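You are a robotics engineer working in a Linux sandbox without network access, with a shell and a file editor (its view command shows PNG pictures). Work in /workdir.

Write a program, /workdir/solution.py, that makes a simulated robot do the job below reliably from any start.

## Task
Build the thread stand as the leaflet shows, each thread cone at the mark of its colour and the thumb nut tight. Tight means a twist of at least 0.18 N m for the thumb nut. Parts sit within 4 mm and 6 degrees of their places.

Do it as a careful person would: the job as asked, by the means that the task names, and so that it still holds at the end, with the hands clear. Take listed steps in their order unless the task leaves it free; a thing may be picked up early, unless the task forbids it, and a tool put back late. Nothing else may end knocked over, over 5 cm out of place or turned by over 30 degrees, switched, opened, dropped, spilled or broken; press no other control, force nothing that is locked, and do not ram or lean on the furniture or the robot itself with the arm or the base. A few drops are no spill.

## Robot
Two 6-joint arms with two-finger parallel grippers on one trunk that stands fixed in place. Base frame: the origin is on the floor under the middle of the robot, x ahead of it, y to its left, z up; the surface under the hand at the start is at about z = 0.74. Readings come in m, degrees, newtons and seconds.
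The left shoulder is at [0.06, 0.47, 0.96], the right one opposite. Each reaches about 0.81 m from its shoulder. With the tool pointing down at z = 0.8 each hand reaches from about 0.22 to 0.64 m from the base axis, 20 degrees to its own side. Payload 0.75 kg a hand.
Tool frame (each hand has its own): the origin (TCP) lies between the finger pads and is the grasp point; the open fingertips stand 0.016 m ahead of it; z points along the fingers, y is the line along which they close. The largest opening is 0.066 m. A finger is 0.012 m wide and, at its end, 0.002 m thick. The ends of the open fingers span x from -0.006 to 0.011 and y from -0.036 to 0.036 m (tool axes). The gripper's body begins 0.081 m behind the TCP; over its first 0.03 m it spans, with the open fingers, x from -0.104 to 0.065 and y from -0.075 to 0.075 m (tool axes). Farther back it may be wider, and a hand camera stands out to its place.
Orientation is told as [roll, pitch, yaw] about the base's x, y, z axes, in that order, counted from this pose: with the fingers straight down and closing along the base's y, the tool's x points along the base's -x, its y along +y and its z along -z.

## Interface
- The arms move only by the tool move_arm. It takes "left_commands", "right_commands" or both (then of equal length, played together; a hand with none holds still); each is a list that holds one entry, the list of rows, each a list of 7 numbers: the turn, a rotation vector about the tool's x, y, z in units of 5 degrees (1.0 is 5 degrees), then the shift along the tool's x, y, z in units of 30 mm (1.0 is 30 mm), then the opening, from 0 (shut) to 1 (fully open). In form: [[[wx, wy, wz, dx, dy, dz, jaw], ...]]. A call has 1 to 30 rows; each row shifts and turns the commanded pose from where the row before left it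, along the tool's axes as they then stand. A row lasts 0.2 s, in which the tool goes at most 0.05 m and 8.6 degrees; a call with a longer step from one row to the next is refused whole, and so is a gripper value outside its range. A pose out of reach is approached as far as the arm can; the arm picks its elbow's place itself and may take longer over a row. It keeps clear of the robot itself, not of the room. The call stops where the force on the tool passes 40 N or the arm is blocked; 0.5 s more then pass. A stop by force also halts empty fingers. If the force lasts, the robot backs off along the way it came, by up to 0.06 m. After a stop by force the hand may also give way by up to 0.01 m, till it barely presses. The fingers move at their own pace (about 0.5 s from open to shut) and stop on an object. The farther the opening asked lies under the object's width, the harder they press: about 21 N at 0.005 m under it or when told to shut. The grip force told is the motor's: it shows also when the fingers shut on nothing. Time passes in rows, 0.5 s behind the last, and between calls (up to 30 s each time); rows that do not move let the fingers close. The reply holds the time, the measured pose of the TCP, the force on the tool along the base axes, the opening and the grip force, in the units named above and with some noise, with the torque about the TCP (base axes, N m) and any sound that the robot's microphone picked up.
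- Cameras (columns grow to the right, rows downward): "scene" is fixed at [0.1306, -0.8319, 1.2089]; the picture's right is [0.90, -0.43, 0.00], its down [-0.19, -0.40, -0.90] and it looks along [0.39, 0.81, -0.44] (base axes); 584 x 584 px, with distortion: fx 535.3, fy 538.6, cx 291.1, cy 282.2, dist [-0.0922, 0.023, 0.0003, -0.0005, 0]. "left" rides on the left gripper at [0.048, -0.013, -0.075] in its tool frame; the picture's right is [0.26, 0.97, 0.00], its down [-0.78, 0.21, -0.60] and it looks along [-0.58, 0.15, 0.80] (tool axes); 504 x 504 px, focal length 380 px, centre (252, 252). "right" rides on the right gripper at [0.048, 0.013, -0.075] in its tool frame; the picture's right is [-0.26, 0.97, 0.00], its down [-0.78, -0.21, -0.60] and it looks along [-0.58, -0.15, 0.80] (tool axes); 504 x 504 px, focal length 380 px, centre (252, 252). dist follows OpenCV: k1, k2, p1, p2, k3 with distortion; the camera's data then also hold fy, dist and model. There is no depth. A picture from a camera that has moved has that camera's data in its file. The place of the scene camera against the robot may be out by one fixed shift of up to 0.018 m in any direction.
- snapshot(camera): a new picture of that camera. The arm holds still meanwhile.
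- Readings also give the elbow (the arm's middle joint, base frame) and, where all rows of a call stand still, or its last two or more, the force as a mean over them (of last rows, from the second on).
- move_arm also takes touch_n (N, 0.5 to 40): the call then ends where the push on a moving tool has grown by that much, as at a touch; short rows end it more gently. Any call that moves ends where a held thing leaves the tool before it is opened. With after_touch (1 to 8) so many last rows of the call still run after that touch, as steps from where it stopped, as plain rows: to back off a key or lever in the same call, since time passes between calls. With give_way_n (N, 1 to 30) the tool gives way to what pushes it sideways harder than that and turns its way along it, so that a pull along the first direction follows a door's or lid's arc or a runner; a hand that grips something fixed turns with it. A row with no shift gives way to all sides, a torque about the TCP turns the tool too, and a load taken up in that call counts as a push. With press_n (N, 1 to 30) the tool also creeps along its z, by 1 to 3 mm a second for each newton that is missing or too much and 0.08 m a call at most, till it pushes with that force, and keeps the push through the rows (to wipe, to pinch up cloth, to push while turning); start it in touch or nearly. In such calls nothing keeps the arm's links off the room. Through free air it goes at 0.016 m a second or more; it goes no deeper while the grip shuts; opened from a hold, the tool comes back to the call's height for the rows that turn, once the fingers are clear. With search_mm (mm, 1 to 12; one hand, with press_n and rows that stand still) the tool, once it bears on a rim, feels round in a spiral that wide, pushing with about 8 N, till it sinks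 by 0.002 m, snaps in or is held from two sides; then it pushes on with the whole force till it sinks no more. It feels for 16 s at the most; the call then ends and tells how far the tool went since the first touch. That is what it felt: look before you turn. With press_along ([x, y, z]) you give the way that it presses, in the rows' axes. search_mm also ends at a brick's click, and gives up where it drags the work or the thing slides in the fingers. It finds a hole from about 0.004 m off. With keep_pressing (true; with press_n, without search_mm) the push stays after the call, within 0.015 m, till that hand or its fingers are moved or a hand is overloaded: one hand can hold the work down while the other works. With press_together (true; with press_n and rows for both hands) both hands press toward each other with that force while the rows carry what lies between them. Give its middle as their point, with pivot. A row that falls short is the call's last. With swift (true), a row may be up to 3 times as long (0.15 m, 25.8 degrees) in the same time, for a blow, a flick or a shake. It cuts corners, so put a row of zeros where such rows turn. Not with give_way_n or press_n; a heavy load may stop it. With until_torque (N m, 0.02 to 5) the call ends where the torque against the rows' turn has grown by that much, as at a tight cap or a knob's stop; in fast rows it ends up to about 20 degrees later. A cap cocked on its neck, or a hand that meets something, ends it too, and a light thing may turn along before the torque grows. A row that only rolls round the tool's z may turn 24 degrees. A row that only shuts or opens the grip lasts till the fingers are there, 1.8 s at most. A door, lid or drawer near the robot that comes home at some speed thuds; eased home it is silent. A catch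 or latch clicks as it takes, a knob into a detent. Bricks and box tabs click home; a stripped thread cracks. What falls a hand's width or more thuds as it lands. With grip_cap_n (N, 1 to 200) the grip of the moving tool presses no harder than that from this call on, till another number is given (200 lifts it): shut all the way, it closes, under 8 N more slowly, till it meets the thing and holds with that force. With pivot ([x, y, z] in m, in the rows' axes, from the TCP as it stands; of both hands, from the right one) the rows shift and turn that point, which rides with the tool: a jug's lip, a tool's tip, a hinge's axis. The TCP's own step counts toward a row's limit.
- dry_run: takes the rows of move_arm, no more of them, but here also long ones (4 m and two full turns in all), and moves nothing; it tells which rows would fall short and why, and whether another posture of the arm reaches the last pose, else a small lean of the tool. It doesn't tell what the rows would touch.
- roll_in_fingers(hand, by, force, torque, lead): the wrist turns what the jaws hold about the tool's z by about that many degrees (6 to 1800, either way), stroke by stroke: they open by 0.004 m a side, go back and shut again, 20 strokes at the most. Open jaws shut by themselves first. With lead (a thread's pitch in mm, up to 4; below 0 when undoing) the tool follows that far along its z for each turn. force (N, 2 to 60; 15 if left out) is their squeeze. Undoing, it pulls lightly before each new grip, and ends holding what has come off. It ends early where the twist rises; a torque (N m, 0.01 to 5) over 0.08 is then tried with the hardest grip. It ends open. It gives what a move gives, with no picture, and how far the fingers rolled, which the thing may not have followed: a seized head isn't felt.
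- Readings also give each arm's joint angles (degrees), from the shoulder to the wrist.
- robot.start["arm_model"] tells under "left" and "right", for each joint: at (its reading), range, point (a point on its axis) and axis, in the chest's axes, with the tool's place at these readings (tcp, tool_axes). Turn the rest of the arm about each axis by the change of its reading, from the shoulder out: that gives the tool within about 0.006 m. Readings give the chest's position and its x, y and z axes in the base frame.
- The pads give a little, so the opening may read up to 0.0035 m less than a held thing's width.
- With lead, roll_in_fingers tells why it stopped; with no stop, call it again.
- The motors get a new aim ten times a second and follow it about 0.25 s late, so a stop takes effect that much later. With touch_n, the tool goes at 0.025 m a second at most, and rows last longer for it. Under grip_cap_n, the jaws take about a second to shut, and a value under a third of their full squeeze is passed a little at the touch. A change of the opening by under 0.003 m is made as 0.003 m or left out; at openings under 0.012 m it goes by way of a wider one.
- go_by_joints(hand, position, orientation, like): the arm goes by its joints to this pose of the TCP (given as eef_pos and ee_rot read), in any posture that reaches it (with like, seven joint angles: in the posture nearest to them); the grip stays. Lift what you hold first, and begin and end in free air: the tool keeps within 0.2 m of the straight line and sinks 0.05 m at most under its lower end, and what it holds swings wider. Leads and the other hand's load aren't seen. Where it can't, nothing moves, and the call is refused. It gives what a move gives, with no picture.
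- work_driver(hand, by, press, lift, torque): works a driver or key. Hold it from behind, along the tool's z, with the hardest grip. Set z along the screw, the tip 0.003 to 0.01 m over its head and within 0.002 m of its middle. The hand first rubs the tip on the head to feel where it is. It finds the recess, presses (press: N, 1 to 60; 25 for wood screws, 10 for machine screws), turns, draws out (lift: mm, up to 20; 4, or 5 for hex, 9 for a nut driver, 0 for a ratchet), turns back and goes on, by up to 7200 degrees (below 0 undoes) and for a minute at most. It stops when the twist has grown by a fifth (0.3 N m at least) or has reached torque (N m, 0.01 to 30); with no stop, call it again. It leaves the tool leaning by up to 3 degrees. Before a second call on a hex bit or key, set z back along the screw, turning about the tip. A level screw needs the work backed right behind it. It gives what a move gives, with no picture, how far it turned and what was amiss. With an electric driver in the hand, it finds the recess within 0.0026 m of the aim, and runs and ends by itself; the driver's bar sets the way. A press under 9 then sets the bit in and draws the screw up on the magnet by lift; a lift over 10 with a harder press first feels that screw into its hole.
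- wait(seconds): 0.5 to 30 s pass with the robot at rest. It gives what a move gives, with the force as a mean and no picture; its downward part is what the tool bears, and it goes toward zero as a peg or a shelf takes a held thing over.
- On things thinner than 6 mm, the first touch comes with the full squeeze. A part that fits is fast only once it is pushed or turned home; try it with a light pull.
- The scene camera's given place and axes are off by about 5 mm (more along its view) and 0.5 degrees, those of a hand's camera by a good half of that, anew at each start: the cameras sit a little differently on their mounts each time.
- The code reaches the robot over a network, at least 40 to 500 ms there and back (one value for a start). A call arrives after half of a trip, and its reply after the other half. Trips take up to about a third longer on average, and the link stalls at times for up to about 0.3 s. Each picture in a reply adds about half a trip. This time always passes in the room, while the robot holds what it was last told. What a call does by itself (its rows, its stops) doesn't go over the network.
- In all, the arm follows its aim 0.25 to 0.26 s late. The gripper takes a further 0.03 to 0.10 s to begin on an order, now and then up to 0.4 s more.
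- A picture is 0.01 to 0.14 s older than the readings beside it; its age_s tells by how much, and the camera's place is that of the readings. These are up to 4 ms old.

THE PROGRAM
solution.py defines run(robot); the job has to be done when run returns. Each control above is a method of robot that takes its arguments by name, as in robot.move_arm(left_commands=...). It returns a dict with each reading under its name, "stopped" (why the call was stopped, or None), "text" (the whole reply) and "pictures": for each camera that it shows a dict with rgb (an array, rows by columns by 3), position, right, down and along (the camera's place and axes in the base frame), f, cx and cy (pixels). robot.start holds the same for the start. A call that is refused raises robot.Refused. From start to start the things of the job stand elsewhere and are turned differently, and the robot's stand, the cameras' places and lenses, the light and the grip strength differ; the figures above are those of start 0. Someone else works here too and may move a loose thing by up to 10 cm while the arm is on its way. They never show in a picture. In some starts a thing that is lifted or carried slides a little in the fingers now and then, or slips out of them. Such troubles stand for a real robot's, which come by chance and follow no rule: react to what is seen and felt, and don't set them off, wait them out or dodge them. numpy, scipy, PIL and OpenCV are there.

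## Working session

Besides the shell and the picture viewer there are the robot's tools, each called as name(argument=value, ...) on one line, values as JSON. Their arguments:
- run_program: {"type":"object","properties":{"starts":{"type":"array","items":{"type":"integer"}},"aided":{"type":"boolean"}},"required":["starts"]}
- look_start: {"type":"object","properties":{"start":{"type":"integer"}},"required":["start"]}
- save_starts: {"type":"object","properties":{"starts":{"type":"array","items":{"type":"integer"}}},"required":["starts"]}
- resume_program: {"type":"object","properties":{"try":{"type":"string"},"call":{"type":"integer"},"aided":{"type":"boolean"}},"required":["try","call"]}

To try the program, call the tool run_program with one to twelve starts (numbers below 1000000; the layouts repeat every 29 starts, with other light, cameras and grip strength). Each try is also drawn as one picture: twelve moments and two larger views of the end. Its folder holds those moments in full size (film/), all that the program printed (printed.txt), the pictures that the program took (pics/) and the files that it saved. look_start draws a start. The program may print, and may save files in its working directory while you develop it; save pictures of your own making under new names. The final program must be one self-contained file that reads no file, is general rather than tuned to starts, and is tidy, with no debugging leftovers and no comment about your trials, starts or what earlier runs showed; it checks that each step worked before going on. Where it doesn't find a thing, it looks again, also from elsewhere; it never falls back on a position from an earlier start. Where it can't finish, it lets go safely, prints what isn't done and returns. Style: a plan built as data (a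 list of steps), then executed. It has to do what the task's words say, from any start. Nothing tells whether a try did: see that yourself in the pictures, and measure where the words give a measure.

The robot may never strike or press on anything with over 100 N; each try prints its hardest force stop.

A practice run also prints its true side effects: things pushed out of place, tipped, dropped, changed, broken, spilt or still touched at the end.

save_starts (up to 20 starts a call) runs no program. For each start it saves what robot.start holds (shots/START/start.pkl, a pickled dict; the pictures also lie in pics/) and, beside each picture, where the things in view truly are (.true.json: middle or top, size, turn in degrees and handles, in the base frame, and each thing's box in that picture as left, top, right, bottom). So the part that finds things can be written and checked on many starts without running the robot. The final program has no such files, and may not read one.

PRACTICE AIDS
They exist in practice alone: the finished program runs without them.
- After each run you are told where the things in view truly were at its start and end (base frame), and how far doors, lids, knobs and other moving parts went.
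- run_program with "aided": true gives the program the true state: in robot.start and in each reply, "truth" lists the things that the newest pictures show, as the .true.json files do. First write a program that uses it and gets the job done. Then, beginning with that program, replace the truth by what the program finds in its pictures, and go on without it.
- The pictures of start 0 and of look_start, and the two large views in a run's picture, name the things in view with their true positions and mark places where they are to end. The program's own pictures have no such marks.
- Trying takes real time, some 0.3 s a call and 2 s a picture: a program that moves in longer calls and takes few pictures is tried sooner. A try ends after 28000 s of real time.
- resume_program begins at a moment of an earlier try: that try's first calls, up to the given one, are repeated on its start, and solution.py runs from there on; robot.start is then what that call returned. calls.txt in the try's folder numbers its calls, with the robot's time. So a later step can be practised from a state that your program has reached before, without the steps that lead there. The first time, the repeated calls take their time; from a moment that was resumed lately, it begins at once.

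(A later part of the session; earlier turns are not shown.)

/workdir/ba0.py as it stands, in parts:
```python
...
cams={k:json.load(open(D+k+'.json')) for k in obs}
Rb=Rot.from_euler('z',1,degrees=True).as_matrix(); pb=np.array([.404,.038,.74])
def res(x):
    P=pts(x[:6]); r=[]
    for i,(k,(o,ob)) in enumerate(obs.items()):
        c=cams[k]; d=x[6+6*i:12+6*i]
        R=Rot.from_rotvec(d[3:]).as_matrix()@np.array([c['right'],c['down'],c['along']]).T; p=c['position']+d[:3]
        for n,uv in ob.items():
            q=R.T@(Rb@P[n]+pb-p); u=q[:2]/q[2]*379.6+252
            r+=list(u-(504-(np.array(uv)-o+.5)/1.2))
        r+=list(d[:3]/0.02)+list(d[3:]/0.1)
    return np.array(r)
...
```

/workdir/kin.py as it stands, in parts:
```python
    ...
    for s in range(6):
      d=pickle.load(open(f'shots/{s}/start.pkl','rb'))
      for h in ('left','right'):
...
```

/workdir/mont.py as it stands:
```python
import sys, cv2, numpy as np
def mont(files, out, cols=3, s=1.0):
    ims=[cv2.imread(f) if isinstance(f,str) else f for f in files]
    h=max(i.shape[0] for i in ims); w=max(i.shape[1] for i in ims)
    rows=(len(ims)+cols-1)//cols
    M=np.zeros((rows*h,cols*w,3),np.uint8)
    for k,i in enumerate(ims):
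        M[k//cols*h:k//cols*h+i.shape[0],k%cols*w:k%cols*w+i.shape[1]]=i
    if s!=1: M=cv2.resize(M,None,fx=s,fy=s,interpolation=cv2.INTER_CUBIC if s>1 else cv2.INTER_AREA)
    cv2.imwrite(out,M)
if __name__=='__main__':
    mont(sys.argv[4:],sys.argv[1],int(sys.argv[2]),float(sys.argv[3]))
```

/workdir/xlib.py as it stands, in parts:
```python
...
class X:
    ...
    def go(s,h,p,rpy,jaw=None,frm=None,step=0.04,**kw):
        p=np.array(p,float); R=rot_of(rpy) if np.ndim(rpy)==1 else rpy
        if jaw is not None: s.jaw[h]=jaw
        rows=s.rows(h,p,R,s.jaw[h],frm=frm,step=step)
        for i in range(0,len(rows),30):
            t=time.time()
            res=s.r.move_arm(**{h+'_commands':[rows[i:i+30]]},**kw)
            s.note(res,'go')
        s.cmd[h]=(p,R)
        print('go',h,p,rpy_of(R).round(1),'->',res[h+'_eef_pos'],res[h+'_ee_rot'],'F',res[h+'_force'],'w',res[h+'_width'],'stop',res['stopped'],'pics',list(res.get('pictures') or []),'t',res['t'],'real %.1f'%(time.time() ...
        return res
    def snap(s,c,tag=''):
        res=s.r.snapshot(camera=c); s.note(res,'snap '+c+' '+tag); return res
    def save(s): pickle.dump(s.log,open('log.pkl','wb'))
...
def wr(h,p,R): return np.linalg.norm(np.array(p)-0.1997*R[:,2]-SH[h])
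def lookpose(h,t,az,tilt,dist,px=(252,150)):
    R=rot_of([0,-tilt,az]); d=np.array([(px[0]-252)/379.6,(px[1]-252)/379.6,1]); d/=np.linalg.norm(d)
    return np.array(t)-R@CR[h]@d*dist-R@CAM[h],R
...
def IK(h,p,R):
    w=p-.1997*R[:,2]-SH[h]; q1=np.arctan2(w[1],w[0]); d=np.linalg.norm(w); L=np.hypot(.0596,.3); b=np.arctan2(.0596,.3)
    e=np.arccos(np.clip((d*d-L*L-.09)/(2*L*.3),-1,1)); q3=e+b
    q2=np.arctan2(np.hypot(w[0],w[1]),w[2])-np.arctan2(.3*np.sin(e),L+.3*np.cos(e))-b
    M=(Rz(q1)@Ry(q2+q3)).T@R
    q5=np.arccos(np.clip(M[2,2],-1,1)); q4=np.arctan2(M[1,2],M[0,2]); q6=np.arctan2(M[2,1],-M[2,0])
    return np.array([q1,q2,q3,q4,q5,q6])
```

```bash
cd /workdir; cat > top.py <<'E'
from xlib import *
from mont import mont
def proj(p,P):
    R=np.array([p['right'],p['down'],p['along']]); q=(P-p['position'])@R.T
    x,y=q[...,0]/q[...,2],q[...,1]/q[...,2]
    if 'dist' in p:
        k1,k2,p1,p2,k3=p['dist']; r=x*x+y*y; f=1+k1*r+k2*r*r+k3*r**3
        x,y=x*f+2*p1*x*y+p2*(r+2*x*x),y*f+p1*(r+2*y*y)+2*p2*x*y
    return np.stack([x*p['f']+p['cx'],y*p.get('fy',p['f'])+p['cy']],-1)
if __name__=='__main__':
  ims=[]
  for s in range(29):
    p=pickle.load(open(f'shots/{s}/start.pkl','rb'))['pictures']['scene']
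    X_,Y_=np.meshgrid(np.arange(.85,.1,-.003),np.arange(.7,-.7,-.003),indexing='ij')
    uv=proj(p,np.stack([X_,Y_,X_*0+.742],-1)).astype(np.float32)
    im=cv2.remap(p['rgb'][...,::-1].copy(),uv[...,0],uv[...,1],cv2.INTER_LINEAR)
    for x in (.2,.3,.4): cv2.line(im,(0,int((.85-x)/.003)),(466,int((.85-x)/.003)),(0,255,255),1) if x==.3 else None
    cv2.line(im,(233,0),(233,250),(0,255,255),1)
    for y in (.47,-.47): cv2.circle(im,(int((.7-y)/.003),int(.79/.003)),int(.66/.003),(255,255,0),1)
    cv2.putText(im,str(s),(5,20),0,.7,(0,0,255),2); ims.append(im)
  mont(ims,'v/a.png',4,1)
E
python3 top.py
```

```text
(no output)
```

View /workdir/v/a.png

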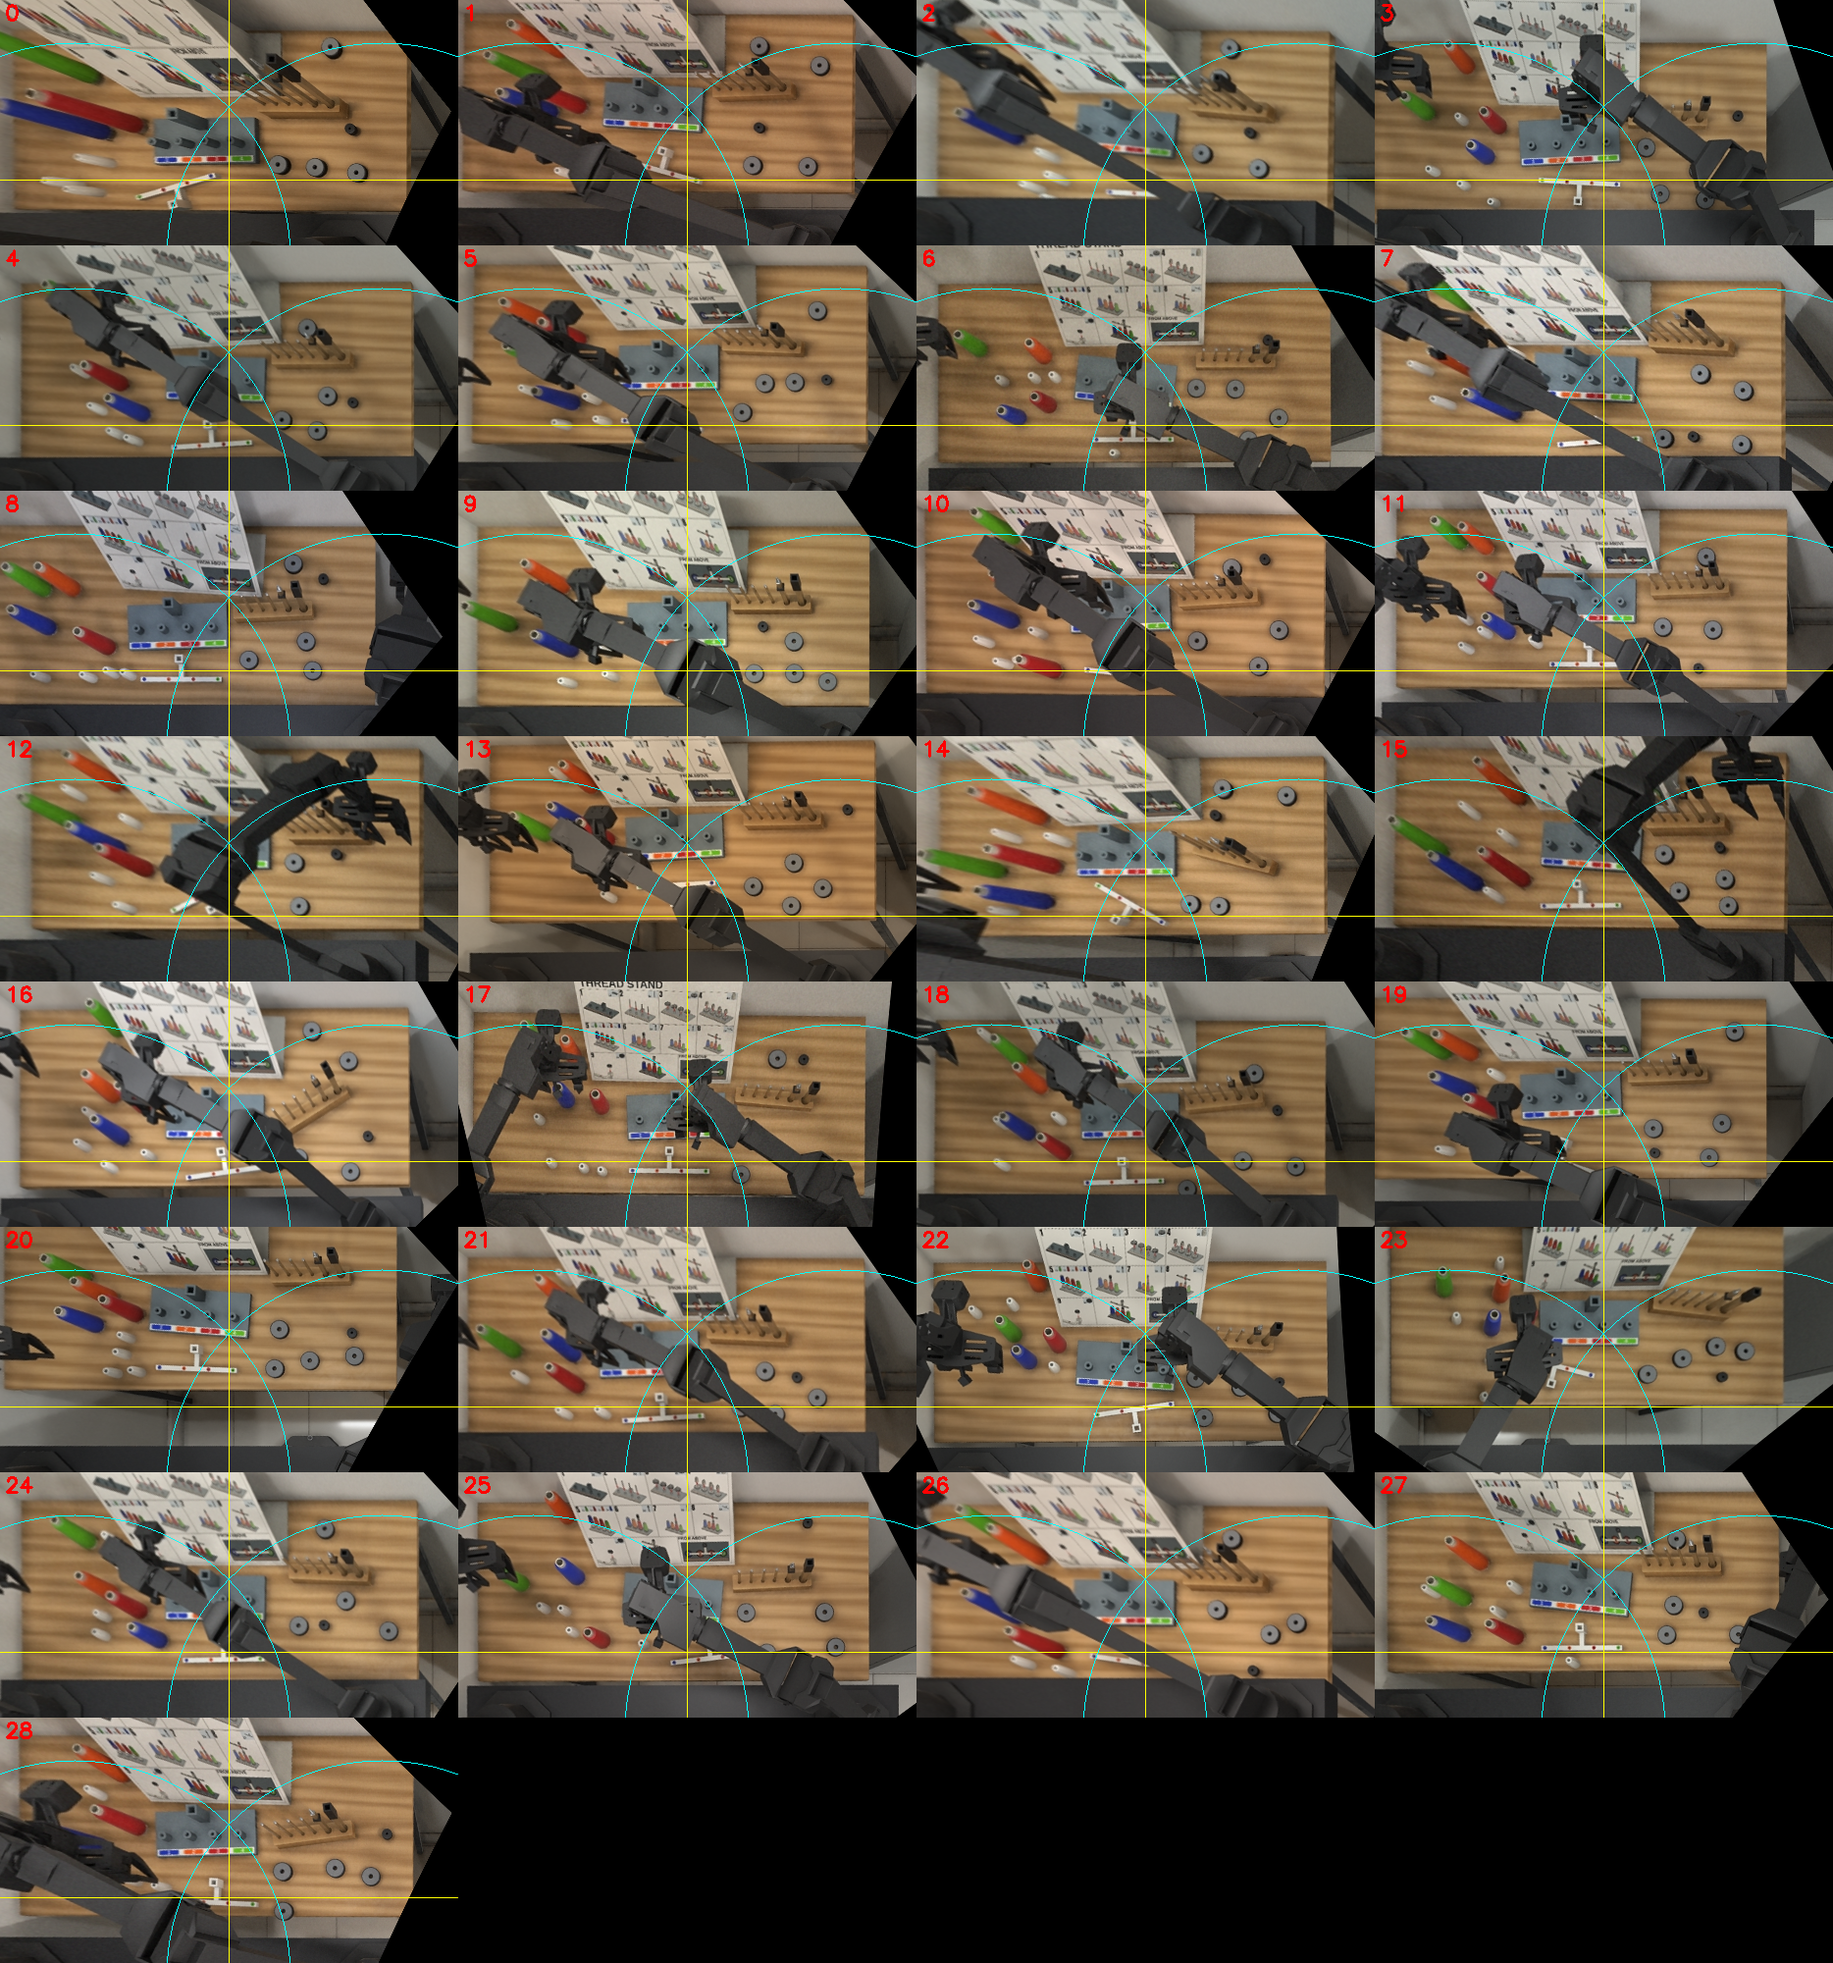

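```bash
cd /workdir; cat > e4.py <<'E'
def run(robot):
    x=X(robot)
    def tr(r):
        print([ (t['centre'],t['yaw']) for t in r['truth'] if 'base' in t['name']])
    x.go('right',[0.3,-0.35,1.0],[0,0,0])
    o=[0,-25,2]; o=[0,-25,0]
    x.go('left',[0.45,0.10,1.0],o)
    x.go('left',[0.52,0.066,0.85],o); x.snap('left')
    x.go('left',[0.545,0.066,0.82],o); x.snap('left')
    x.go('left',[0.548,0.066,0.783],o); x.snap('left')
    x.go('left',[0.548,0.066,0.783],o,jaw=0); tr(x.snap('left'))
    for d in range(1,6):
        x.go('left',[0.548-d*.02,0.066,0.783],o,step=0.005); tr(x.snap('left'))
    for d in range(1,4):
        x.go('left',[0.448,0.066-d*.02,0.783],o,step=0.005); tr(x.snap('left'))
    for d in range(1,3):
        x.go('left',[0.448,0.006,0.783],[0,-25,-d*10],step=0.005); tr(x.snap('left'))
    x.go('left',[0.448,0.006,0.783],[0,-25,-20],jaw=1)
    x.go('left',[0.40,0.1,0.93],o,jaw=1); tr(x.snap('scene'))
    x.save()
E
cat xlib.py e4.py > solution.py
```

```text
(no output)
```

run_program(starts=[28], aided=true)

```text
start 28: the program ran to its end; ended at 27 s after 33 calls; force stops 1, the hardest at 40 N; side effects: none; picture: runs/007_start28/film.png
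truly, at the start (base frame, m): thread stand base middle [0.496, 0.064, 0.768], turned -88.0 degrees; spool pin middle [0.477, -0.168, 0.796], turned -82.0 degrees; spool plate middle [0.263, -0.168, 0.744], turned 31.0 degrees; cone holder middle [0.333, 0.191, 0.759], turned 174.0 degrees; blue thread cone middle [0.456, 0.383, 0.795], turned 30.0 degrees; spool pin middle [0.482, -0.202, 0.796], turned -82.0 degrees; spool plate middle [0.368, -0.431, 0.744], turned -141.0 degrees; cone holder middle [0.353, 0.279, 0.759], turned -172.0 degrees; orange thread cone middle [0.673, 0.317, 0.795], turned 15.0 degrees; spool pin middle [0.486, -0.237, 0.796], turned -82.0 degrees; spool plate middle [0.383, -0.164, 0.744], turned -106.0 degrees; cone holder middle [0.613, 0.387, 0.759], turned 147.0 degrees; red thread cone middle [0.513, 0.27, 0.795], turned -63.0 degrees; spool pin middle [0.491, -0.272, 0.796], turned -82.0 degrees; spool plate middle [0.393, -0.323, 0.744], turned -97.0 degrees; green thread cone middle [0.449, 0.478, 0.795], turned 24.0 degrees
truly, at the end (base frame, m): thread stand base middle [0.439, 0.081, 0.768], turned -86.0 degrees; spool plate middle [0.263, -0.168, 0.744], turned 31.0 degrees; cone holder middle [0.333, 0.191, 0.759], turned 174.0 degrees; blue thread cone middle [0.456, 0.383, 0.795], turned 30.0 degrees; spool pin middle [0.482, -0.202, 0.796], turned -82.0 degrees; spool plate middle [0.368, -0.431, 0.744], turned -141.0 degrees; cone holder middle [0.353, 0.279, 0.759], turned -172.0 degrees; orange thread cone middle [0.673, 0.317, 0.795], turned 15.0 degrees; spool pin middle [0.486, -0.237, 0.796], turned -82.0 degrees; spool plate middle [0.383, -0.164, 0.744], turned -106.0 degrees; cone holder middle [0.613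, 0.387, 0.759], turned 147.0 degrees; red thread cone middle [0.513, 0.27, 0.795], turned -63.0 degrees; spool pin middle [0.491, -0.272, 0.796], turned -82.0 degrees; spool plate middle [0.393, -0.323, 0.744], turned -97.0 degrees; cone holder middle [0.306, 0.429, 0.759], turned 167.0 degrees; green thread cone middle [0.449, 0.478, 0.795], turned 24.0 degrees
.0737, 0.7828] [0.9, -24.4, 0.9] F [-4.8, 4.3, 6.4] w 0.0311 stop None pics [] t 8.9 real 0.5
[([0.496, 0.064, 0.768], -88.0)]
go left [0.528 0.066 0.783] [  0. -25.   0.] -> [0.5494, 0.0761, 0.7828] [-0.8, -26.7, 1.9] F [26.3, -18.7, -0.8] w 0.0308 stop None pics [] t 10.6 real 1.0
[([0.495, 0.065, 0.768], -88.0)]
go left [0.508 0.066 0.783] [  0. -25.   0.] -> [0.5358, 0.0827, 0.7834] [-0.7, -26.7, 2.9] F [26.8, -18.0, -1.1] w 0.0308 stop None pics [] t 12.3 real 1.1
[([0.482, 0.071, 0.768], -88.0)]
go left [0.488 0.066 0.783] [  0. -25.   0.] -> [0.5219, 0.0885, 0.7837] [-0.6, -26.8, 3.5] F [26.2, -14.4, -0.4] w 0.0311 stop None pics [] t 13.8 real 1.0
[([0.469, 0.076, 0.768], -87.0)]
go left [0.468 0.066 0.783] [  0. -25.   0.] -> [0.5069, 0.0932, 0.784] [-0.4, -26.8, 4.0] F [26.6, -13.9, -2.0] w 0.0311 stop None pics [] t 15.6 real 1.0
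[([0.455, 0.08, 0.768], -86.0)]
go left [0.448 0.066 0.783] [  0. -25.   0.] -> [0.4911, 0.0962, 0.7844] [-0.1, -26.8, 4.4] F [25.8, -10.0, 0.5] w 0.0311 stop None pics [] t 17.1 real 0.9
[([0.44, 0.082, 0.768], -86.0)]
go left [0.448 0.046 0.783] [  0. -25.   0.] -> [0.4877, 0.0951, 0.7844] [2.2, -25.5, 5.1] F [-7.0, 25.0, 7.6] w 0.0308 stop None pics [] t 18.8 real 0.9
[([0.437, 0.082, 0.768], -86.0)]
go left [0.448 0.026 0.783] [  0. -25.   0.] -> [0.4887, 0.0934, 0.7833] [3.6, -24.9, 5.8] F [7.0, -9.2, 0.8] w 0.0311 stop stopped in row 4 (left hand): the force on the tool passed its limit at 40 N (the readings are from after the stop); the commanded pose is now the measured one pics [] t 20.4 real 0.8
[([0.438, 0.081, 0.768], -86.0)]
go left [0.448 0.006 0.783] [  0. -25.   0.] -> [0.4892, 0.0922, 0.7829] [5.3, -23.7, 7.6] F [-25.8, 27.7, 11.8] w 0.0311 stop None pics [] t 21.9 real 0.8
[([0.438, 0.081, 0.768], -86.0)]
go left [0.448 0.006 0.783] [  0. -25. -10.] -> [0.4929, 0.092, 0.7803] [5.2, -23.0, -1.3] F [-4.1, 3.4, 9.2] w 0.0324 stop None pics [] t 23.1 real 0.7
[([0.438, 0.081, 0.768], -86.0)]
go left [0.448 0.006 0.783] [  0. -25. -20.] -> [0.4966, 0.0914, 0.7788] [4.4, -22.3, -11.8] F [1.1, 0.6, 5.8] w 0.034 stop None pics [] t 24.2 real 0.6
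[([0.439, 0.081, 0.768], -86.0)]
go left [0.448 0.006 0.783] [  0. -25. -20.] -> [0.4898, 0.0774, 0.7799] [3.8, -23.2, -14.1] F [-2.4, 2.2, -1.2] w 0.066 stop None pics [] t 25.3 real 0.5
go left [0.4  0.1  0.93] [  0. -25.   0.] -> [0.4342, 0.1536, 0.9307] [3.6, -24.6, 5.2] F [7.5, -9.0, -1.6] w 0.066 stop None pics [] t 26.9 real 0.6
[([0.439, 0.081, 0.768], -86.0)]
```

```bash
cd /workdir; cut -c1-150 runs/007_start28/printed.txt
```

```text
go right [ 0.3  -0.35  1.  ] [0. 0. 0.] -> [0.3002, -0.348, 1.0003] [0.5, 0.1, -0.2] F [4.5, 3.6, 1.9] w 0.066 stop None pics [] t 2.4 real 1.0
go left [0.45 0.1  1.  ] [  0. -25.   0.] -> [0.4478, 0.1018, 0.9994] [0.5, -24.8, -0.5] F [-7.6, 9.9, -2.4] w 0.066 stop None pics [] t 4.3 real 0.8
go left [0.52  0.066 0.85 ] [  0. -25.   0.] -> [0.5176, 0.0674, 0.8489] [0.7, -24.5, -0.4] F [-9.9, 11.9, 0.6] w 0.066 stop None pics [] t 5.9 real 0
go left [0.545 0.066 0.82 ] [  0. -25.   0.] -> [0.545, 0.0697, 0.8187] [0.8, -24.6, -0.1] F [-11.7, 13.2, 1.8] w 0.066 stop None pics [] t 6.8 real 0
go left [0.548 0.066 0.783] [  0. -25.   0.] -> [0.5472, 0.0665, 0.7838] [0.7, -24.5, -0.6] F [-11.2, 11.5, 2.1] w 0.066 stop None pics [] t 7.7 real 
go left [0.548 0.066 0.783] [  0. -25.   0.] -> [0.5511, 0.0737, 0.7828] [0.9, -24.4, 0.9] F [-4.8, 4.3, 6.4] w 0.0311 stop None pics [] t 8.9 real 0.
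[([0.496, 0.064, 0.768], -88.0)]
go left [0.528 0.066 0.783] [  0. -25.   0.] -> [0.5494, 0.0761, 0.7828] [-0.8, -26.7, 1.9] F [26.3, -18.7, -0.8] w 0.0308 stop None pics [] t 10.6 re
[([0.495, 0.065, 0.768], -88.0)]
go left [0.508 0.066 0.783] [  0. -25.   0.] -> [0.5358, 0.0827, 0.7834] [-0.7, -26.7, 2.9] F [26.8, -18.0, -1.1] w 0.0308 stop None pics [] t 12.3 re
[([0.482, 0.071, 0.768], -88.0)]
go left [0.488 0.066 0.783] [  0. -25.   0.] -> [0.5219, 0.0885, 0.7837] [-0.6, -26.8, 3.5] F [26.2, -14.4, -0.4] w 0.0311 stop None pics [] t 13.8 re
[([0.469, 0.076, 0.768], -87.0)]
go left [0.468 0.066 0.783] [  0. -25.   0.] -> [0.5069, 0.0932, 0.784] [-0.4, -26.8, 4.0] F [26.6, -13.9, -2.0] w 0.0311 stop None pics [] t 15.6 rea
[([0.455, 0.08, 0.768], -86.0)]
go left [0.448 0.066 0.783] [  0. -25.   0.] -> [0.4911, 0.0962, 0.7844] [-0.1, -26.8, 4.4] F [25.8, -10.0, 0.5] w 0.0311 stop None pics [] t 17.1 rea
[([0.44, 0.082, 0.768], -86.0)]
go left [0.448 0.046 0.783] [  0. -25.   0.] -> [0.4877, 0.0951, 0.7844] [2.2, -25.5, 5.1] F [-7.0, 25.0, 7.6] w 0.0308 stop None pics [] t 18.8 real 
[([0.437, 0.082, 0.768], -86.0)]
go left [0.448 0.026 0.783] [  0. -25.   0.] -> [0.4887, 0.0934, 0.7833] [3.6, -24.9, 5.8] F [7.0, -9.2, 0.8] w 0.0311 stop stopped in row 4 (left han
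[([0.438, 0.081, 0.768], -86.0)]
go left [0.448 0.006 0.783] [  0. -25.   0.] -> [0.4892, 0.0922, 0.7829] [5.3, -23.7, 7.6] F [-25.8, 27.7, 11.8] w 0.0311 stop None pics [] t 21.9 rea
[([0.438, 0.081, 0.768], -86.0)]
go left [0.448 0.006 0.783] [  0. -25. -10.] -> [0.4929, 0.092, 0.7803] [5.2, -23.0, -1.3] F [-4.1, 3.4, 9.2] w 0.0324 stop None pics [] t 23.1 real 0
[([0.438, 0.081, 0.768], -86.0)]
go left [0.448 0.006 0.783] [  0. -25. -20.] -> [0.4966, 0.0914, 0.7788] [4.4, -22.3, -11.8] F [1.1, 0.6, 5.8] w 0.034 stop None pics [] t 24.2 real 0
[([0.439, 0.081, 0.768], -86.0)]
go left [0.448 0.006 0.783] [  0. -25. -20.] -> [0.4898, 0.0774, 0.7799] [3.8, -23.2, -14.1] F [-2.4, 2.2, -1.2] w 0.066 stop None pics [] t 25.3 real
go left [0.4  0.1  0.93] [  0. -25.   0.] -> [0.4342, 0.1536, 0.9307] [3.6, -24.6, 5.2] F [7.5, -9.0, -1.6] w 0.066 stop None pics [] t 26.9 real 0.6
[([0.439, 0.081, 0.768], -86.0)]
```

```bash
cd /workdir
cat > e5.py <<'E'
LIM=np.radians([[-175,175],[-104,70],[2,178],[-175,175],[-105,126],[-175,175]])
def ok(h,p,R):
    q=IK(h,p,R); return wr(h,p,R)<0.592 and (q>LIM[:,0]+.1).all() and (q<LIM[:,1]-.1).all() and q[4]>.3 and p[2]>0.85 and p[0]>0.27 and p[0]<0.47
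def run(robot):
    x=X(robot); rng=np.random.default_rng(1)
    b=[t for t in robot.start['truth'] if 'base' in t['name']][0]['centre']
    for h,o,sg in (('right','left',1),('left','right',-1)):
        x.go(o,[0.3,0.5*sg,1.0],[0,0,0])
        n=0
        while n<22:
            t=np.array([b[0]-0.02,b[1]+rng.uniform(-.1,.1),0.755])
            p,R=lookpose(h,t,sg*rng.uniform(-40,80),rng.uniform(-10,35),rng.uniform(.18,.36),px=(252,150))
            if not ok(h,p,R) or (h=='left' and p[1]>0.13 and p[2]<0.9): continue
            n+=1; x.go(h,p,R); x.snap(h)
            if n==22:
                for d in ([.01,0,0],[0,.01,0],[-.01,0,0],[0,-.01,0],[0,0,.01],[0,0,0]):
                    x.go(h,p+d,R); x.snap(h)
    x.save()
E
cat xlib.py e5.py > solution.py
```

```text
(no output)
```

run_program(starts=[0,9,17], aided=true)

```text
start 0: the program ran to its end; ended at 108 s after 114 calls; force stops 0; side effects: none; picture: runs/008_start0/film.png
truly, at the start (base frame, m): thread stand base middle [0.404, 0.038, 0.768], turned -89.0 degrees; spool pin middle [0.5, -0.165, 0.796], turned -90.0 degrees; spool plate middle [0.313, -0.411, 0.744], turned 128.0 degrees; cone holder middle [0.342, 0.342, 0.759], turned -32.0 degrees; blue thread cone middle [0.432, 0.348, 0.795], turned -121.0 degrees; spool pin middle [0.5, -0.2, 0.796], turned -90.0 degrees; spool plate middle [0.336, -0.177, 0.744], turned -97.0 degrees; cone holder middle [0.276, 0.436, 0.759], turned -101.0 degrees; orange thread cone middle [0.668, 0.305, 0.795], turned 2.0 degrees; spool pin middle [0.5, -0.235, 0.796], turned -90.0 degrees; spool plate middle [0.328, -0.287, 0.744], turned 110.0 degrees; cone holder middle [0.501, 0.436, 0.759], turned 113.0 degrees;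 red thread cone middle [0.452, 0.25, 0.795], turned -112.0 degrees; spool pin middle [0.5, -0.27, 0.796], turned -90.0 degrees; spool plate middle [0.687, -0.333, 0.744], turned -16.0 degrees; cone holder middle [0.252, 0.374, 0.759], turned 54.0 degrees
truly, at the end (base frame, m): thread stand base middle [0.404, 0.038, 0.768], turned -89.0 degrees; spool pin middle [0.5, -0.165, 0.796], turned -90.0 degrees; spool plate middle [0.313, -0.411, 0.744], turned 128.0 degrees; cone holder middle [0.342, 0.342, 0.759], turned -32.0 degrees; blue thread cone middle [0.432, 0.348, 0.795], turned -121.0 degrees; spool pin middle [0.5, -0.2, 0.796], turned -90.0 degrees; spool plate middle [0.336, -0.177, 0.744], turned -97.0 degrees; cone holder middle [0.276, 0.436, 0.759], turned -101.0 degrees; spool pin middle [0.5, -0.235, 0.796], turned -90.0 degrees; spool plate middle [0.328, -0.287, 0.744], turned 110.0 degrees; red thread cone middle [0.452, 0.25, 0.795], turned -112.0 degrees; spool pin middle [0.5, -0.27, 0.796], turned -90.0 degrees; spool plate middle [0.687, -0.333, 0.744], turned -16.0 degrees; cone holder middle [0.252, 0.374, 0.759], turned 54.0 degrees; green thread cone middle [0.6, 0.385, 0.795], turned -67.0 degrees; lower mast middle [0.5, -0.355, 0.813], turned -90.0 degrees
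35, -0.012, 0.8656] [1.0, -2.0, -46.4] F [3.9, -4.0, 1.7] w 0.066 stop None pics [] t 80.7 real 0.9
go left [0.3203 0.1964 0.908 ] [  0.  -32.9 -74.9] -> [0.3217, 0.1946, 0.9067] [0.4, -32.1, -75.3] F [5.1, -4.3, -1.4] w 0.066 stop None pics [] t 82.5 real 0.9
go left [ 0.3573 -0.0197  0.8624] [ 0.  -3.   8.3] -> [0.3618, -0.0141, 0.8579] [1.0, -3.7, 7.9] F [-7.4, 12.9, 0.7] w 0.066 stop None pics [] t 85.8 real 1.2
go left [0.3528 0.0379 0.9138] [ -0.    3.  -42.2] -> [0.3514, 0.0373, 0.9015] [1.2, 4.1, -42.1] F [8.4, -13.0, -0.6] w 0.066 stop None pics [] t 88.0 real 0.9
go left [0.3516 0.0583 1.0152] [ 0.   5.8 32.6] -> [0.3494, 0.0581, 0.9991] [2.0, 5.1, 32.0] F [0.5, -1.5, -3.7] w 0.066 stop None pics [] t 90.9 real 1.1
go left [0.3543 0.0783 0.9146] [-0.   4.1 -0.5] -> [0.3541, 0.0765, 0.9128] [0.6, 3.7, -0.3] F [2.7, -4.7, 1.8] w 0.066 stop None pics [] t 92.6 real 0.7
go left [0.3632 0.0373 0.8566] [  0.   -8.8 -64.9] -> [0.3694, 0.0401, 0.8582] [0.9, -8.8, -64.5] F [0.8, 0.0, 3.8] w 0.066 stop None pics [] t 95.2 real 1.0
go left [0.3691 0.1263 0.8679] [  0.    4.7 -34.7] -> [0.3693, 0.1261, 0.8587] [1.1, 5.3, -35.3] F [7.3, -8.1, -3.3] w 0.066 stop None pics [] t 97.0 real 0.7
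go left [ 0.2909 -0.0369  0.923 ] [ -0.  -18.4  28.9] -> [0.2919, -0.0339, 0.9192] [0.8, -19.3, 28.0] F [-4.8, 14.9, -1.8] w 0.066 stop None pics [] t 99.6 real 1.2
go left [0.2732 0.0784 0.9448] [  0.  -25.4 -56.9] -> [0.273, 0.0784, 0.9373] [1.0, -24.3, -57.4] F [2.7, -9.0, -0.8] w 0.066 stop None pics [] t 102.9 real 1.2
go left [0.2832 0.0784 0.9448] [  0.  -25.4 -56.9] -> [0.281, 0.083, 0.9371] [0.9, -24.3, -57.4] F [-2.3, 2.9, -1.6] w 0.066 stop None pics [] t 103.7 real 0.3
go left [0.2732 0.0884 0.9448] [  0.  -25.4 -56.9] -> [0.277, 0.0906, 0.9371] [1.0, -24.3, -57.3] F [5.2, -7.1, -1.5] w 0.066 stop None pics [] t 104.6 real 0.3
go left [0.2632 0.0784 0.9448] [  0.  -25.4 -56.9] -> [0.2638, 0.0834, 0.9385] [0.9, -24.5, -57.4] F [-0.7, 5.4, -2.6] w 0.066 stop None pics [] t 105.5 real 0.4
go left [0.2732 0.0684 0.9448] [  0.  -25.4 -56.9] -> [0.2704, 0.0725, 0.9419] [0.8, -25.0, -57.4] F [-4.7, 6.8, -0.7] w 0.066 stop None pics [] t 106.3 real 0.5
go left [0.2732 0.0784 0.9548] [  0.  -25.4 -56.9] -> [0.2729, 0.0781, 0.9481] [0.9, -24.6, -57.4] F [3.0, -8.9, -1.0] w 0.066 stop None pics [] t 107.2 real 0.3
go left [0.2732 0.0784 0.9448] [  0.  -25.4 -56.9] -> [0.2724, 0.0793, 0.9436] [0.8, -25.0, -57.5] F [0.7, -4.2, 1.8] w 0.066 stop None pics [] t 108.0 real 0.4

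start 9: the program ran to its end; ended at 133 s after 114 calls; force stops 0; side effects: none; picture: runs/008_start9/film.png
truly, at the start (base frame, m): thread stand base middle [0.442, 0.024, 0.768], turned -89.0 degrees; spool pin middle [0.5, -0.165, 0.796], turned -90.0 degrees; spool plate middle [0.296, -0.207, 0.744], turned 119.0 degrees; cone holder middle [0.265, 0.349, 0.759], turned -150.0 degrees; blue thread cone middle [0.367, 0.348, 0.795], turned -98.0 degrees; spool pin middle [0.5, -0.2, 0.796], turned -90.0 degrees; spool plate middle [0.393, -0.327, 0.744], turned 96.0 degrees; cone holder middle [0.492, 0.302, 0.759], turned 133.0 degrees; orange thread cone middle [0.559, 0.374, 0.795], turned -39.0 degrees; spool pin middle [0.5, -0.235, 0.796], turned -90.0 degrees; spool plate middle [0.297, -0.328, 0.744], turned -105.0 degrees; cone holder middle [0.285, 0.219, 0.759], turned 63.0 degrees; red thread cone middle [0.429, 0.228, 0.795], turned -92.0 degrees; spool pin middle [0.5, -0.27, 0.796], turned -90.0 degrees; spool plate middle [0.272, -0.429, 0.744], turned -156.0 degrees; cone holder middle [0.358, 0.236, 0.759], turned -161.0 degrees
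truly, at the end (base frame, m): thread stand base middle [0.442, 0.024, 0.768], turned -89.0 degrees; spool pin middle [0.5, -0.165, 0.796], turned -90.0 degrees; spool plate middle [0.296, -0.207, 0.744], turned 119.0 degrees; cone holder middle [0.265, 0.349, 0.759], turned -150.0 degrees; blue thread cone middle [0.367, 0.348, 0.795], turned -98.0 degrees; spool pin middle [0.5, -0.2, 0.796], turned -90.0 degrees; spool plate middle [0.393, -0.327, 0.744], turned 96.0 degrees; cone holder middle [0.492, 0.302, 0.759], turned 133.0 degrees; orange thread cone middle [0.559, 0.374, 0.795], turned -39.0 degrees; spool pin middle [0.5, -0.235, 0.796], turned -90.0 degrees; spool plate middle [0.297, -0.328, 0.744], turned -105.0 degrees; cone holder middle [0.285, 0.219, 0.759], turned 63.0 degrees; red thread cone middle [0.429, 0.228, 0.795], turned -92.0 degrees; spool pin middle [0.5, -0.27, 0.796], turned -90.0 degrees; spool plate middle [0.272, -0.429, 0.744], turned -156.0 degrees; cone holder middle [0.358, 0.236, 0.759], turned -161.0 degrees
3922, 0.0263, 0.9132] [0.4, 3.0, -42.4] F [-7.8, 11.4, -1.8] w 0.0661 stop None pics [] t 102.3 real 1.3
go left [0.3923 0.0643 0.9146] [-0.   4.1 -0.5] -> [0.3928, 0.0634, 0.9033] [1.4, 4.5, -1.1] F [11.1, -12.7, -0.7] w 0.0661 stop None pics [] t 104.6 real 0.8
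go left [0.4012 0.0233 0.8566] [  0.   -8.8 -64.9] -> [0.4069, 0.0262, 0.8603] [0.9, -8.9, -64.2] F [0.0, 0.5, 3.0] w 0.0661 stop None pics [] t 107.7 real 1.2
go left [0.4071 0.1123 0.8679] [  0.    4.7 -34.7] -> [0.408, 0.1118, 0.8583] [0.5, 5.6, -35.4] F [9.3, -9.2, -2.7] w 0.0661 stop None pics [] t 109.8 real 0.9
go left [0.3112 0.0644 0.9448] [  0.  -25.4 -56.9] -> [0.316, 0.0638, 0.9373] [0.4, -24.4, -56.3] F [6.1, -8.2, -1.1] w 0.0661 stop None pics [] t 112.3 real 0.9
go left [0.4094 0.0637 0.8521] [  0.    2.6 -43.1] -> [0.408, 0.0638, 0.852] [0.8, 2.5, -43.7] F [-8.1, 10.0, -0.1] w 0.0661 stop None pics [] t 114.4 real 1.0
go left [0.3644 0.0817 0.9671] [  0.  -19.1 -75.7] -> [0.3629, 0.0808, 0.9597] [0.4, -18.0, -75.9] F [6.5, -8.7, 0.0] w 0.0661 stop None pics [] t 116.8 real 1.0
go left [0.3338 0.0085 0.9124] [ -0.  -15.1 -26. ] -> [0.335, 0.0119, 0.9115] [0.9, -15.3, -26.4] F [-5.1, 9.8, -0.6] w 0.0661 stop None pics [] t 119.5 real 1.5
go left [0.3017 0.0622 0.871 ] [ -0.  -33.5 -29.1] -> [0.3056, 0.0663, 0.8637] [1.5, -33.2, -29.5] F [4.1, -8.9, -3.3] w 0.0661 stop None pics [] t 121.5 real 1.0
go left [0.3666 0.0388 0.933 ] [-0.  -7.4 33.3] -> [0.3652, 0.0403, 0.9325] [0.2, -8.2, 32.6] F [-7.5, 10.9, -1.5] w 0.0661 stop None pics [] t 124.7 real 1.3
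go left [0.3766 0.0388 0.933 ] [-0.  -7.4 33.3] -> [0.3749, 0.0399, 0.9329] [0.1, -8.1, 33.5] F [-7.9, 11.9, -2.4] w 0.0661 stop None pics [] t 126.0 real 0.6
go left [0.3666 0.0488 0.933 ] [-0.  -7.4 33.3] -> [0.3687, 0.0487, 0.9226] [1.1, -8.0, 33.1] F [9.3, -12.3, 0.2] w 0.0661 stop None pics [] t 127.3 real 0.4
go left [0.3566 0.0388 0.933 ] [-0.  -7.4 33.3] -> [0.3595, 0.0422, 0.9248] [1.0, -8.1, 33.2] F [-1.8, 4.7, -3.1] w 0.0661 stop None pics [] t 128.6 real 0.4
go left [0.3666 0.0288 0.933 ] [-0.  -7.4 33.3] -> [0.367, 0.0307, 0.9313] [0.1, -8.1, 33.6] F [-7.5, 12.2, -2.1] w 0.0661 stop None pics [] t 129.9 real 0.6
go left [0.3666 0.0388 0.943 ] [-0.  -7.4 33.3] -> [0.3664, 0.0355, 0.9308] [0.9, -8.1, 33.2] F [7.2, -14.7, 0.4] w 0.0661 stop None pics [] t 131.2 real 0.6
go left [0.3666 0.0388 0.933 ] [-0.  -7.4 33.3] -> [0.3661, 0.037, 0.9229] [0.9, -8.1, 33.0] F [8.4, -12.7, 0.3] w 0.0661 stop None pics [] t 132.5 real 0.6

start 17: the program ran to its end; ended at 108 s after 114 calls; force stops 0; side effects: none; picture: runs/008_start17/film.png
truly, at the start (base frame, m): thread stand base middle [0.432, 0.024, 0.768], turned -88.0 degrees; spool pin middle [0.493, -0.173, 0.796], turned -95.0 degrees; cone holder middle [0.263, 0.248, 0.759], turned -97.0 degrees; blue thread cone middle [0.478, 0.356, 0.795], turned -151.0 degrees; spool pin middle [0.49, -0.208, 0.796], turned -95.0 degrees; spool plate middle [0.611, -0.282, 0.744], turned 97.0 degrees; cone holder middle [0.418, 0.438, 0.759], turned 45.0 degrees; orange thread cone middle [0.613, 0.337, 0.795], turned 176.0 degrees; spool pin middle [0.487, -0.243, 0.796], turned -95.0 degrees; spool plate middle [0.332, -0.273, 0.744], turned -58.0 degrees; cone holder middle [0.272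, 0.304, 0.759], turned -83.0 degrees; red thread cone middle [0.46, 0.252, 0.795], turned 51.0 degrees; spool pin middle [0.484, -0.277, 0.796], turned -95.0 degrees; spool plate middle [0.258, -0.174, 0.744], turned 145.0 degrees; cone holder middle [0.287, 0.401, 0.759], turned 68.0 degrees; green thread cone middle [0.652, 0.452, 0.795], turned -146.0 degrees
truly, at the end (base frame, m): thread stand base middle [0.432, 0.024, 0.768], turned -88.0 degrees; spool pin middle [0.493, -0.173, 0.796], turned -95.0 degrees; spool plate middle [0.28, -0.405, 0.744], turned 71.0 degrees; cone holder middle [0.263, 0.248, 0.759], turned -97.0 degrees; blue thread cone middle [0.478, 0.356, 0.795], turned -151.0 degrees; spool pin middle [0.49, -0.208, 0.796], turned -95.0 degrees; spool plate middle [0.611, -0.282, 0.744], turned 97.0 degrees; cone holder middle [0.418, 0.438, 0.759], turned 45.0 degrees; orange thread cone middle [0.613, 0.337, 0.795], turned 176.0 degrees; spool pin middle [0.487, -0.243, 0.796], turned -95.0 degrees; spool plate middle [0.332, -0.273, 0.744], turned -58.0 degrees; red thread cone middle [0.46, 0.252, 0.795], turned 51.0 degrees; spool pin middle [0.484, -0.277, 0.796], turned -95.0 degrees; spool plate middle [0.258, -0.174, 0.744], turned 145.0 degrees; cone holder middle [0.287, 0.401, 0.759], turned 68.0 degrees; green thread cone middle [0.652, 0.452, 0.795], turned -146.0 degrees
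 [0.2, -32.4, -75.0] F [6.3, -5.1, -2.0] w 0.0659 stop None pics [] t 84.2 real 0.8
go left [0.3808 0.0239 0.9138] [ -0.    3.  -42.2] -> [0.382, 0.027, 0.913] [0.4, 3.1, -42.1] F [-7.6, 11.0, -1.7] w 0.0659 stop None pics [] t 86.3 real 0.9
go left [0.3796 0.0443 1.0152] [ 0.   5.8 32.6] -> [0.3787, 0.0423, 1.0029] [1.5, 5.5, 32.2] F [-0.8, 0.3, -3.8] w 0.0659 stop None pics [] t 89.3 real 1.4
go left [0.3823 0.0643 0.9146] [-0.   4.1 -0.5] -> [0.3815, 0.0621, 0.9065] [1.0, 4.5, -0.1] F [8.0, -11.8, -0.5] w 0.0659 stop None pics [] t 90.9 real 0.7
go left [0.3912 0.0233 0.8566] [  0.   -8.8 -64.9] -> [0.3971, 0.0247, 0.8604] [0.5, -9.0, -64.3] F [0.1, -1.4, 3.5] w 0.0659 stop None pics [] t 93.6 real 1.4
go left [0.3971 0.1123 0.8679] [  0.    4.7 -34.7] -> [0.3969, 0.113, 0.8586] [0.4, 5.4, -35.2] F [7.7, -9.2, -3.5] w 0.0659 stop None pics [] t 95.2 real 0.8
go left [0.3012 0.0644 0.9448] [  0.  -25.4 -56.9] -> [0.3034, 0.0659, 0.9388] [0.1, -24.3, -56.3] F [4.4, -7.0, -1.2] w 0.0659 stop None pics [] t 97.1 real 0.8
go left [0.3994 0.0637 0.8521] [  0.    2.6 -43.1] -> [0.399, 0.0654, 0.85] [0.6, 2.6, -43.7] F [-6.7, 9.3, 0.0] w 0.0659 stop None pics [] t 98.8 real 0.8
go left [0.3544 0.0817 0.9671] [  0.  -19.1 -75.7] -> [0.3541, 0.0803, 0.9592] [0.1, -17.7, -75.7] F [6.4, -9.4, 0.3] w 0.0659 stop None pics [] t 100.8 real 0.9
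go left [0.3238 0.0085 0.9124] [ -0.  -15.1 -26. ] -> [0.3257, 0.0119, 0.9102] [0.7, -15.0, -26.2] F [-3.0, 10.9, -1.0] w 0.0659 stop None pics [] t 103.1 real 0.9
go left [0.3338 0.0085 0.9124] [ -0.  -15.1 -26. ] -> [0.3318, 0.0096, 0.9107] [0.7, -15.1, -26.1] F [-5.6, 9.0, -0.4] w 0.0659 stop None pics [] t 104.0 real 0.4
go left [0.3238 0.0185 0.9124] [ -0.  -15.1 -26. ] -> [0.3263, 0.0198, 0.9011] [1.3, -14.4, -26.3] F [6.3, -11.9, -0.3] w 0.0659 stop None pics [] t 104.8 real 0.4
go left [0.3138 0.0085 0.9124] [ -0.  -15.1 -26. ] -> [0.3145, 0.0127, 0.9042] [1.2, -14.5, -26.3] F [-1.2, 4.7, -3.4] w 0.0659 stop None pics [] t 105.7 real 0.4
go left [ 0.3238 -0.0015  0.9124] [ -0.  -15.1 -26. ] -> [0.3212, -0.0007, 0.9097] [0.8, -15.1, -26.2] F [-6.4, 9.7, 0.3] w 0.0659 stop None pics [] t 106.5 real 0.5
go left [0.3238 0.0085 0.9224] [ -0.  -15.1 -26. ] -> [0.3237, 0.0061, 0.9106] [1.1, -14.6, -26.2] F [4.9, -12.1, -1.6] w 0.0659 stop None pics [] t 107.4 real 0.3
go left [0.3238 0.0085 0.9124] [ -0.  -15.1 -26. ] -> [0.3232, 0.0062, 0.9071] [0.9, -14.9, -26.3] F [2.3, -7.1, 1.3] w 0.0659 stop None pics [] t 108.2 real 0.4
```

```bash
cd /workdir; ls -l --time-style=full-iso runs/*/log.pkl
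```

```text
-rw-r--r-- 1 agent agent  7194723 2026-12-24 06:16:47.494721832 +0000 runs/004_start0/log.pkl
-rw-r--r-- 1 agent agent 19384020 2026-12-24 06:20:12.834712610 +0000 runs/005_start0/log.pkl
-rw-r--r-- 1 agent agent  4261078 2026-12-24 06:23:32.966703623 +0000 runs/006_start0/log.pkl
-rw-r--r-- 1 agent agent 11808865 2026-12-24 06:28:40.830689797 +0000 runs/007_start28/log.pkl
-rw-r--r-- 1 agent agent 43069525 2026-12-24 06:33:03.058678021 +0000 runs/008_start0/log.pkl
-rw-r--r-- 1 agent agent 43070315 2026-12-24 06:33:05.758677899 +0000 runs/008_start17/log.pkl
-rw-r--r-- 1 agent agent 43069680 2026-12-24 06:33:15.090677480 +0000 runs/008_start9/log.pkl
```

```bash
cd /workdir; cat >> ba0.py <<'E'
ims=[]
for i,k in enumerate(obs):
    if k not in ('059_left','005_right'): continue
    c=cams[k]; d=s.x[6+6*i:12+6*i]
    R=Rot.from_rotvec(d[3:]).as_matrix()@np.array([c['right'],c['down'],c['along']]).T; p=c['position']+d[:3]
    X_,Y_=np.meshgrid(np.arange(.08,-.08,-.00025),np.arange(.16,-.16,-.00025),indexing='ij')
    q=(np.stack([X_,Y_,X_*0+s.x[0]],-1)@Rb.T+pb-p)@R; uv=(q[...,:2]/q[...,2:]*379.6+251.5).astype(np.float32)
    ims.append(cv2.remap(cv2.imread(D+k+'.png'),uv[...,0],uv[...,1],cv2.INTER_CUBIC)[200:])
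cv2.imwrite('v/a.png',np.vstack(ims))
E
python3 ba0.py >/dev/null
```

```text
(no output)
```

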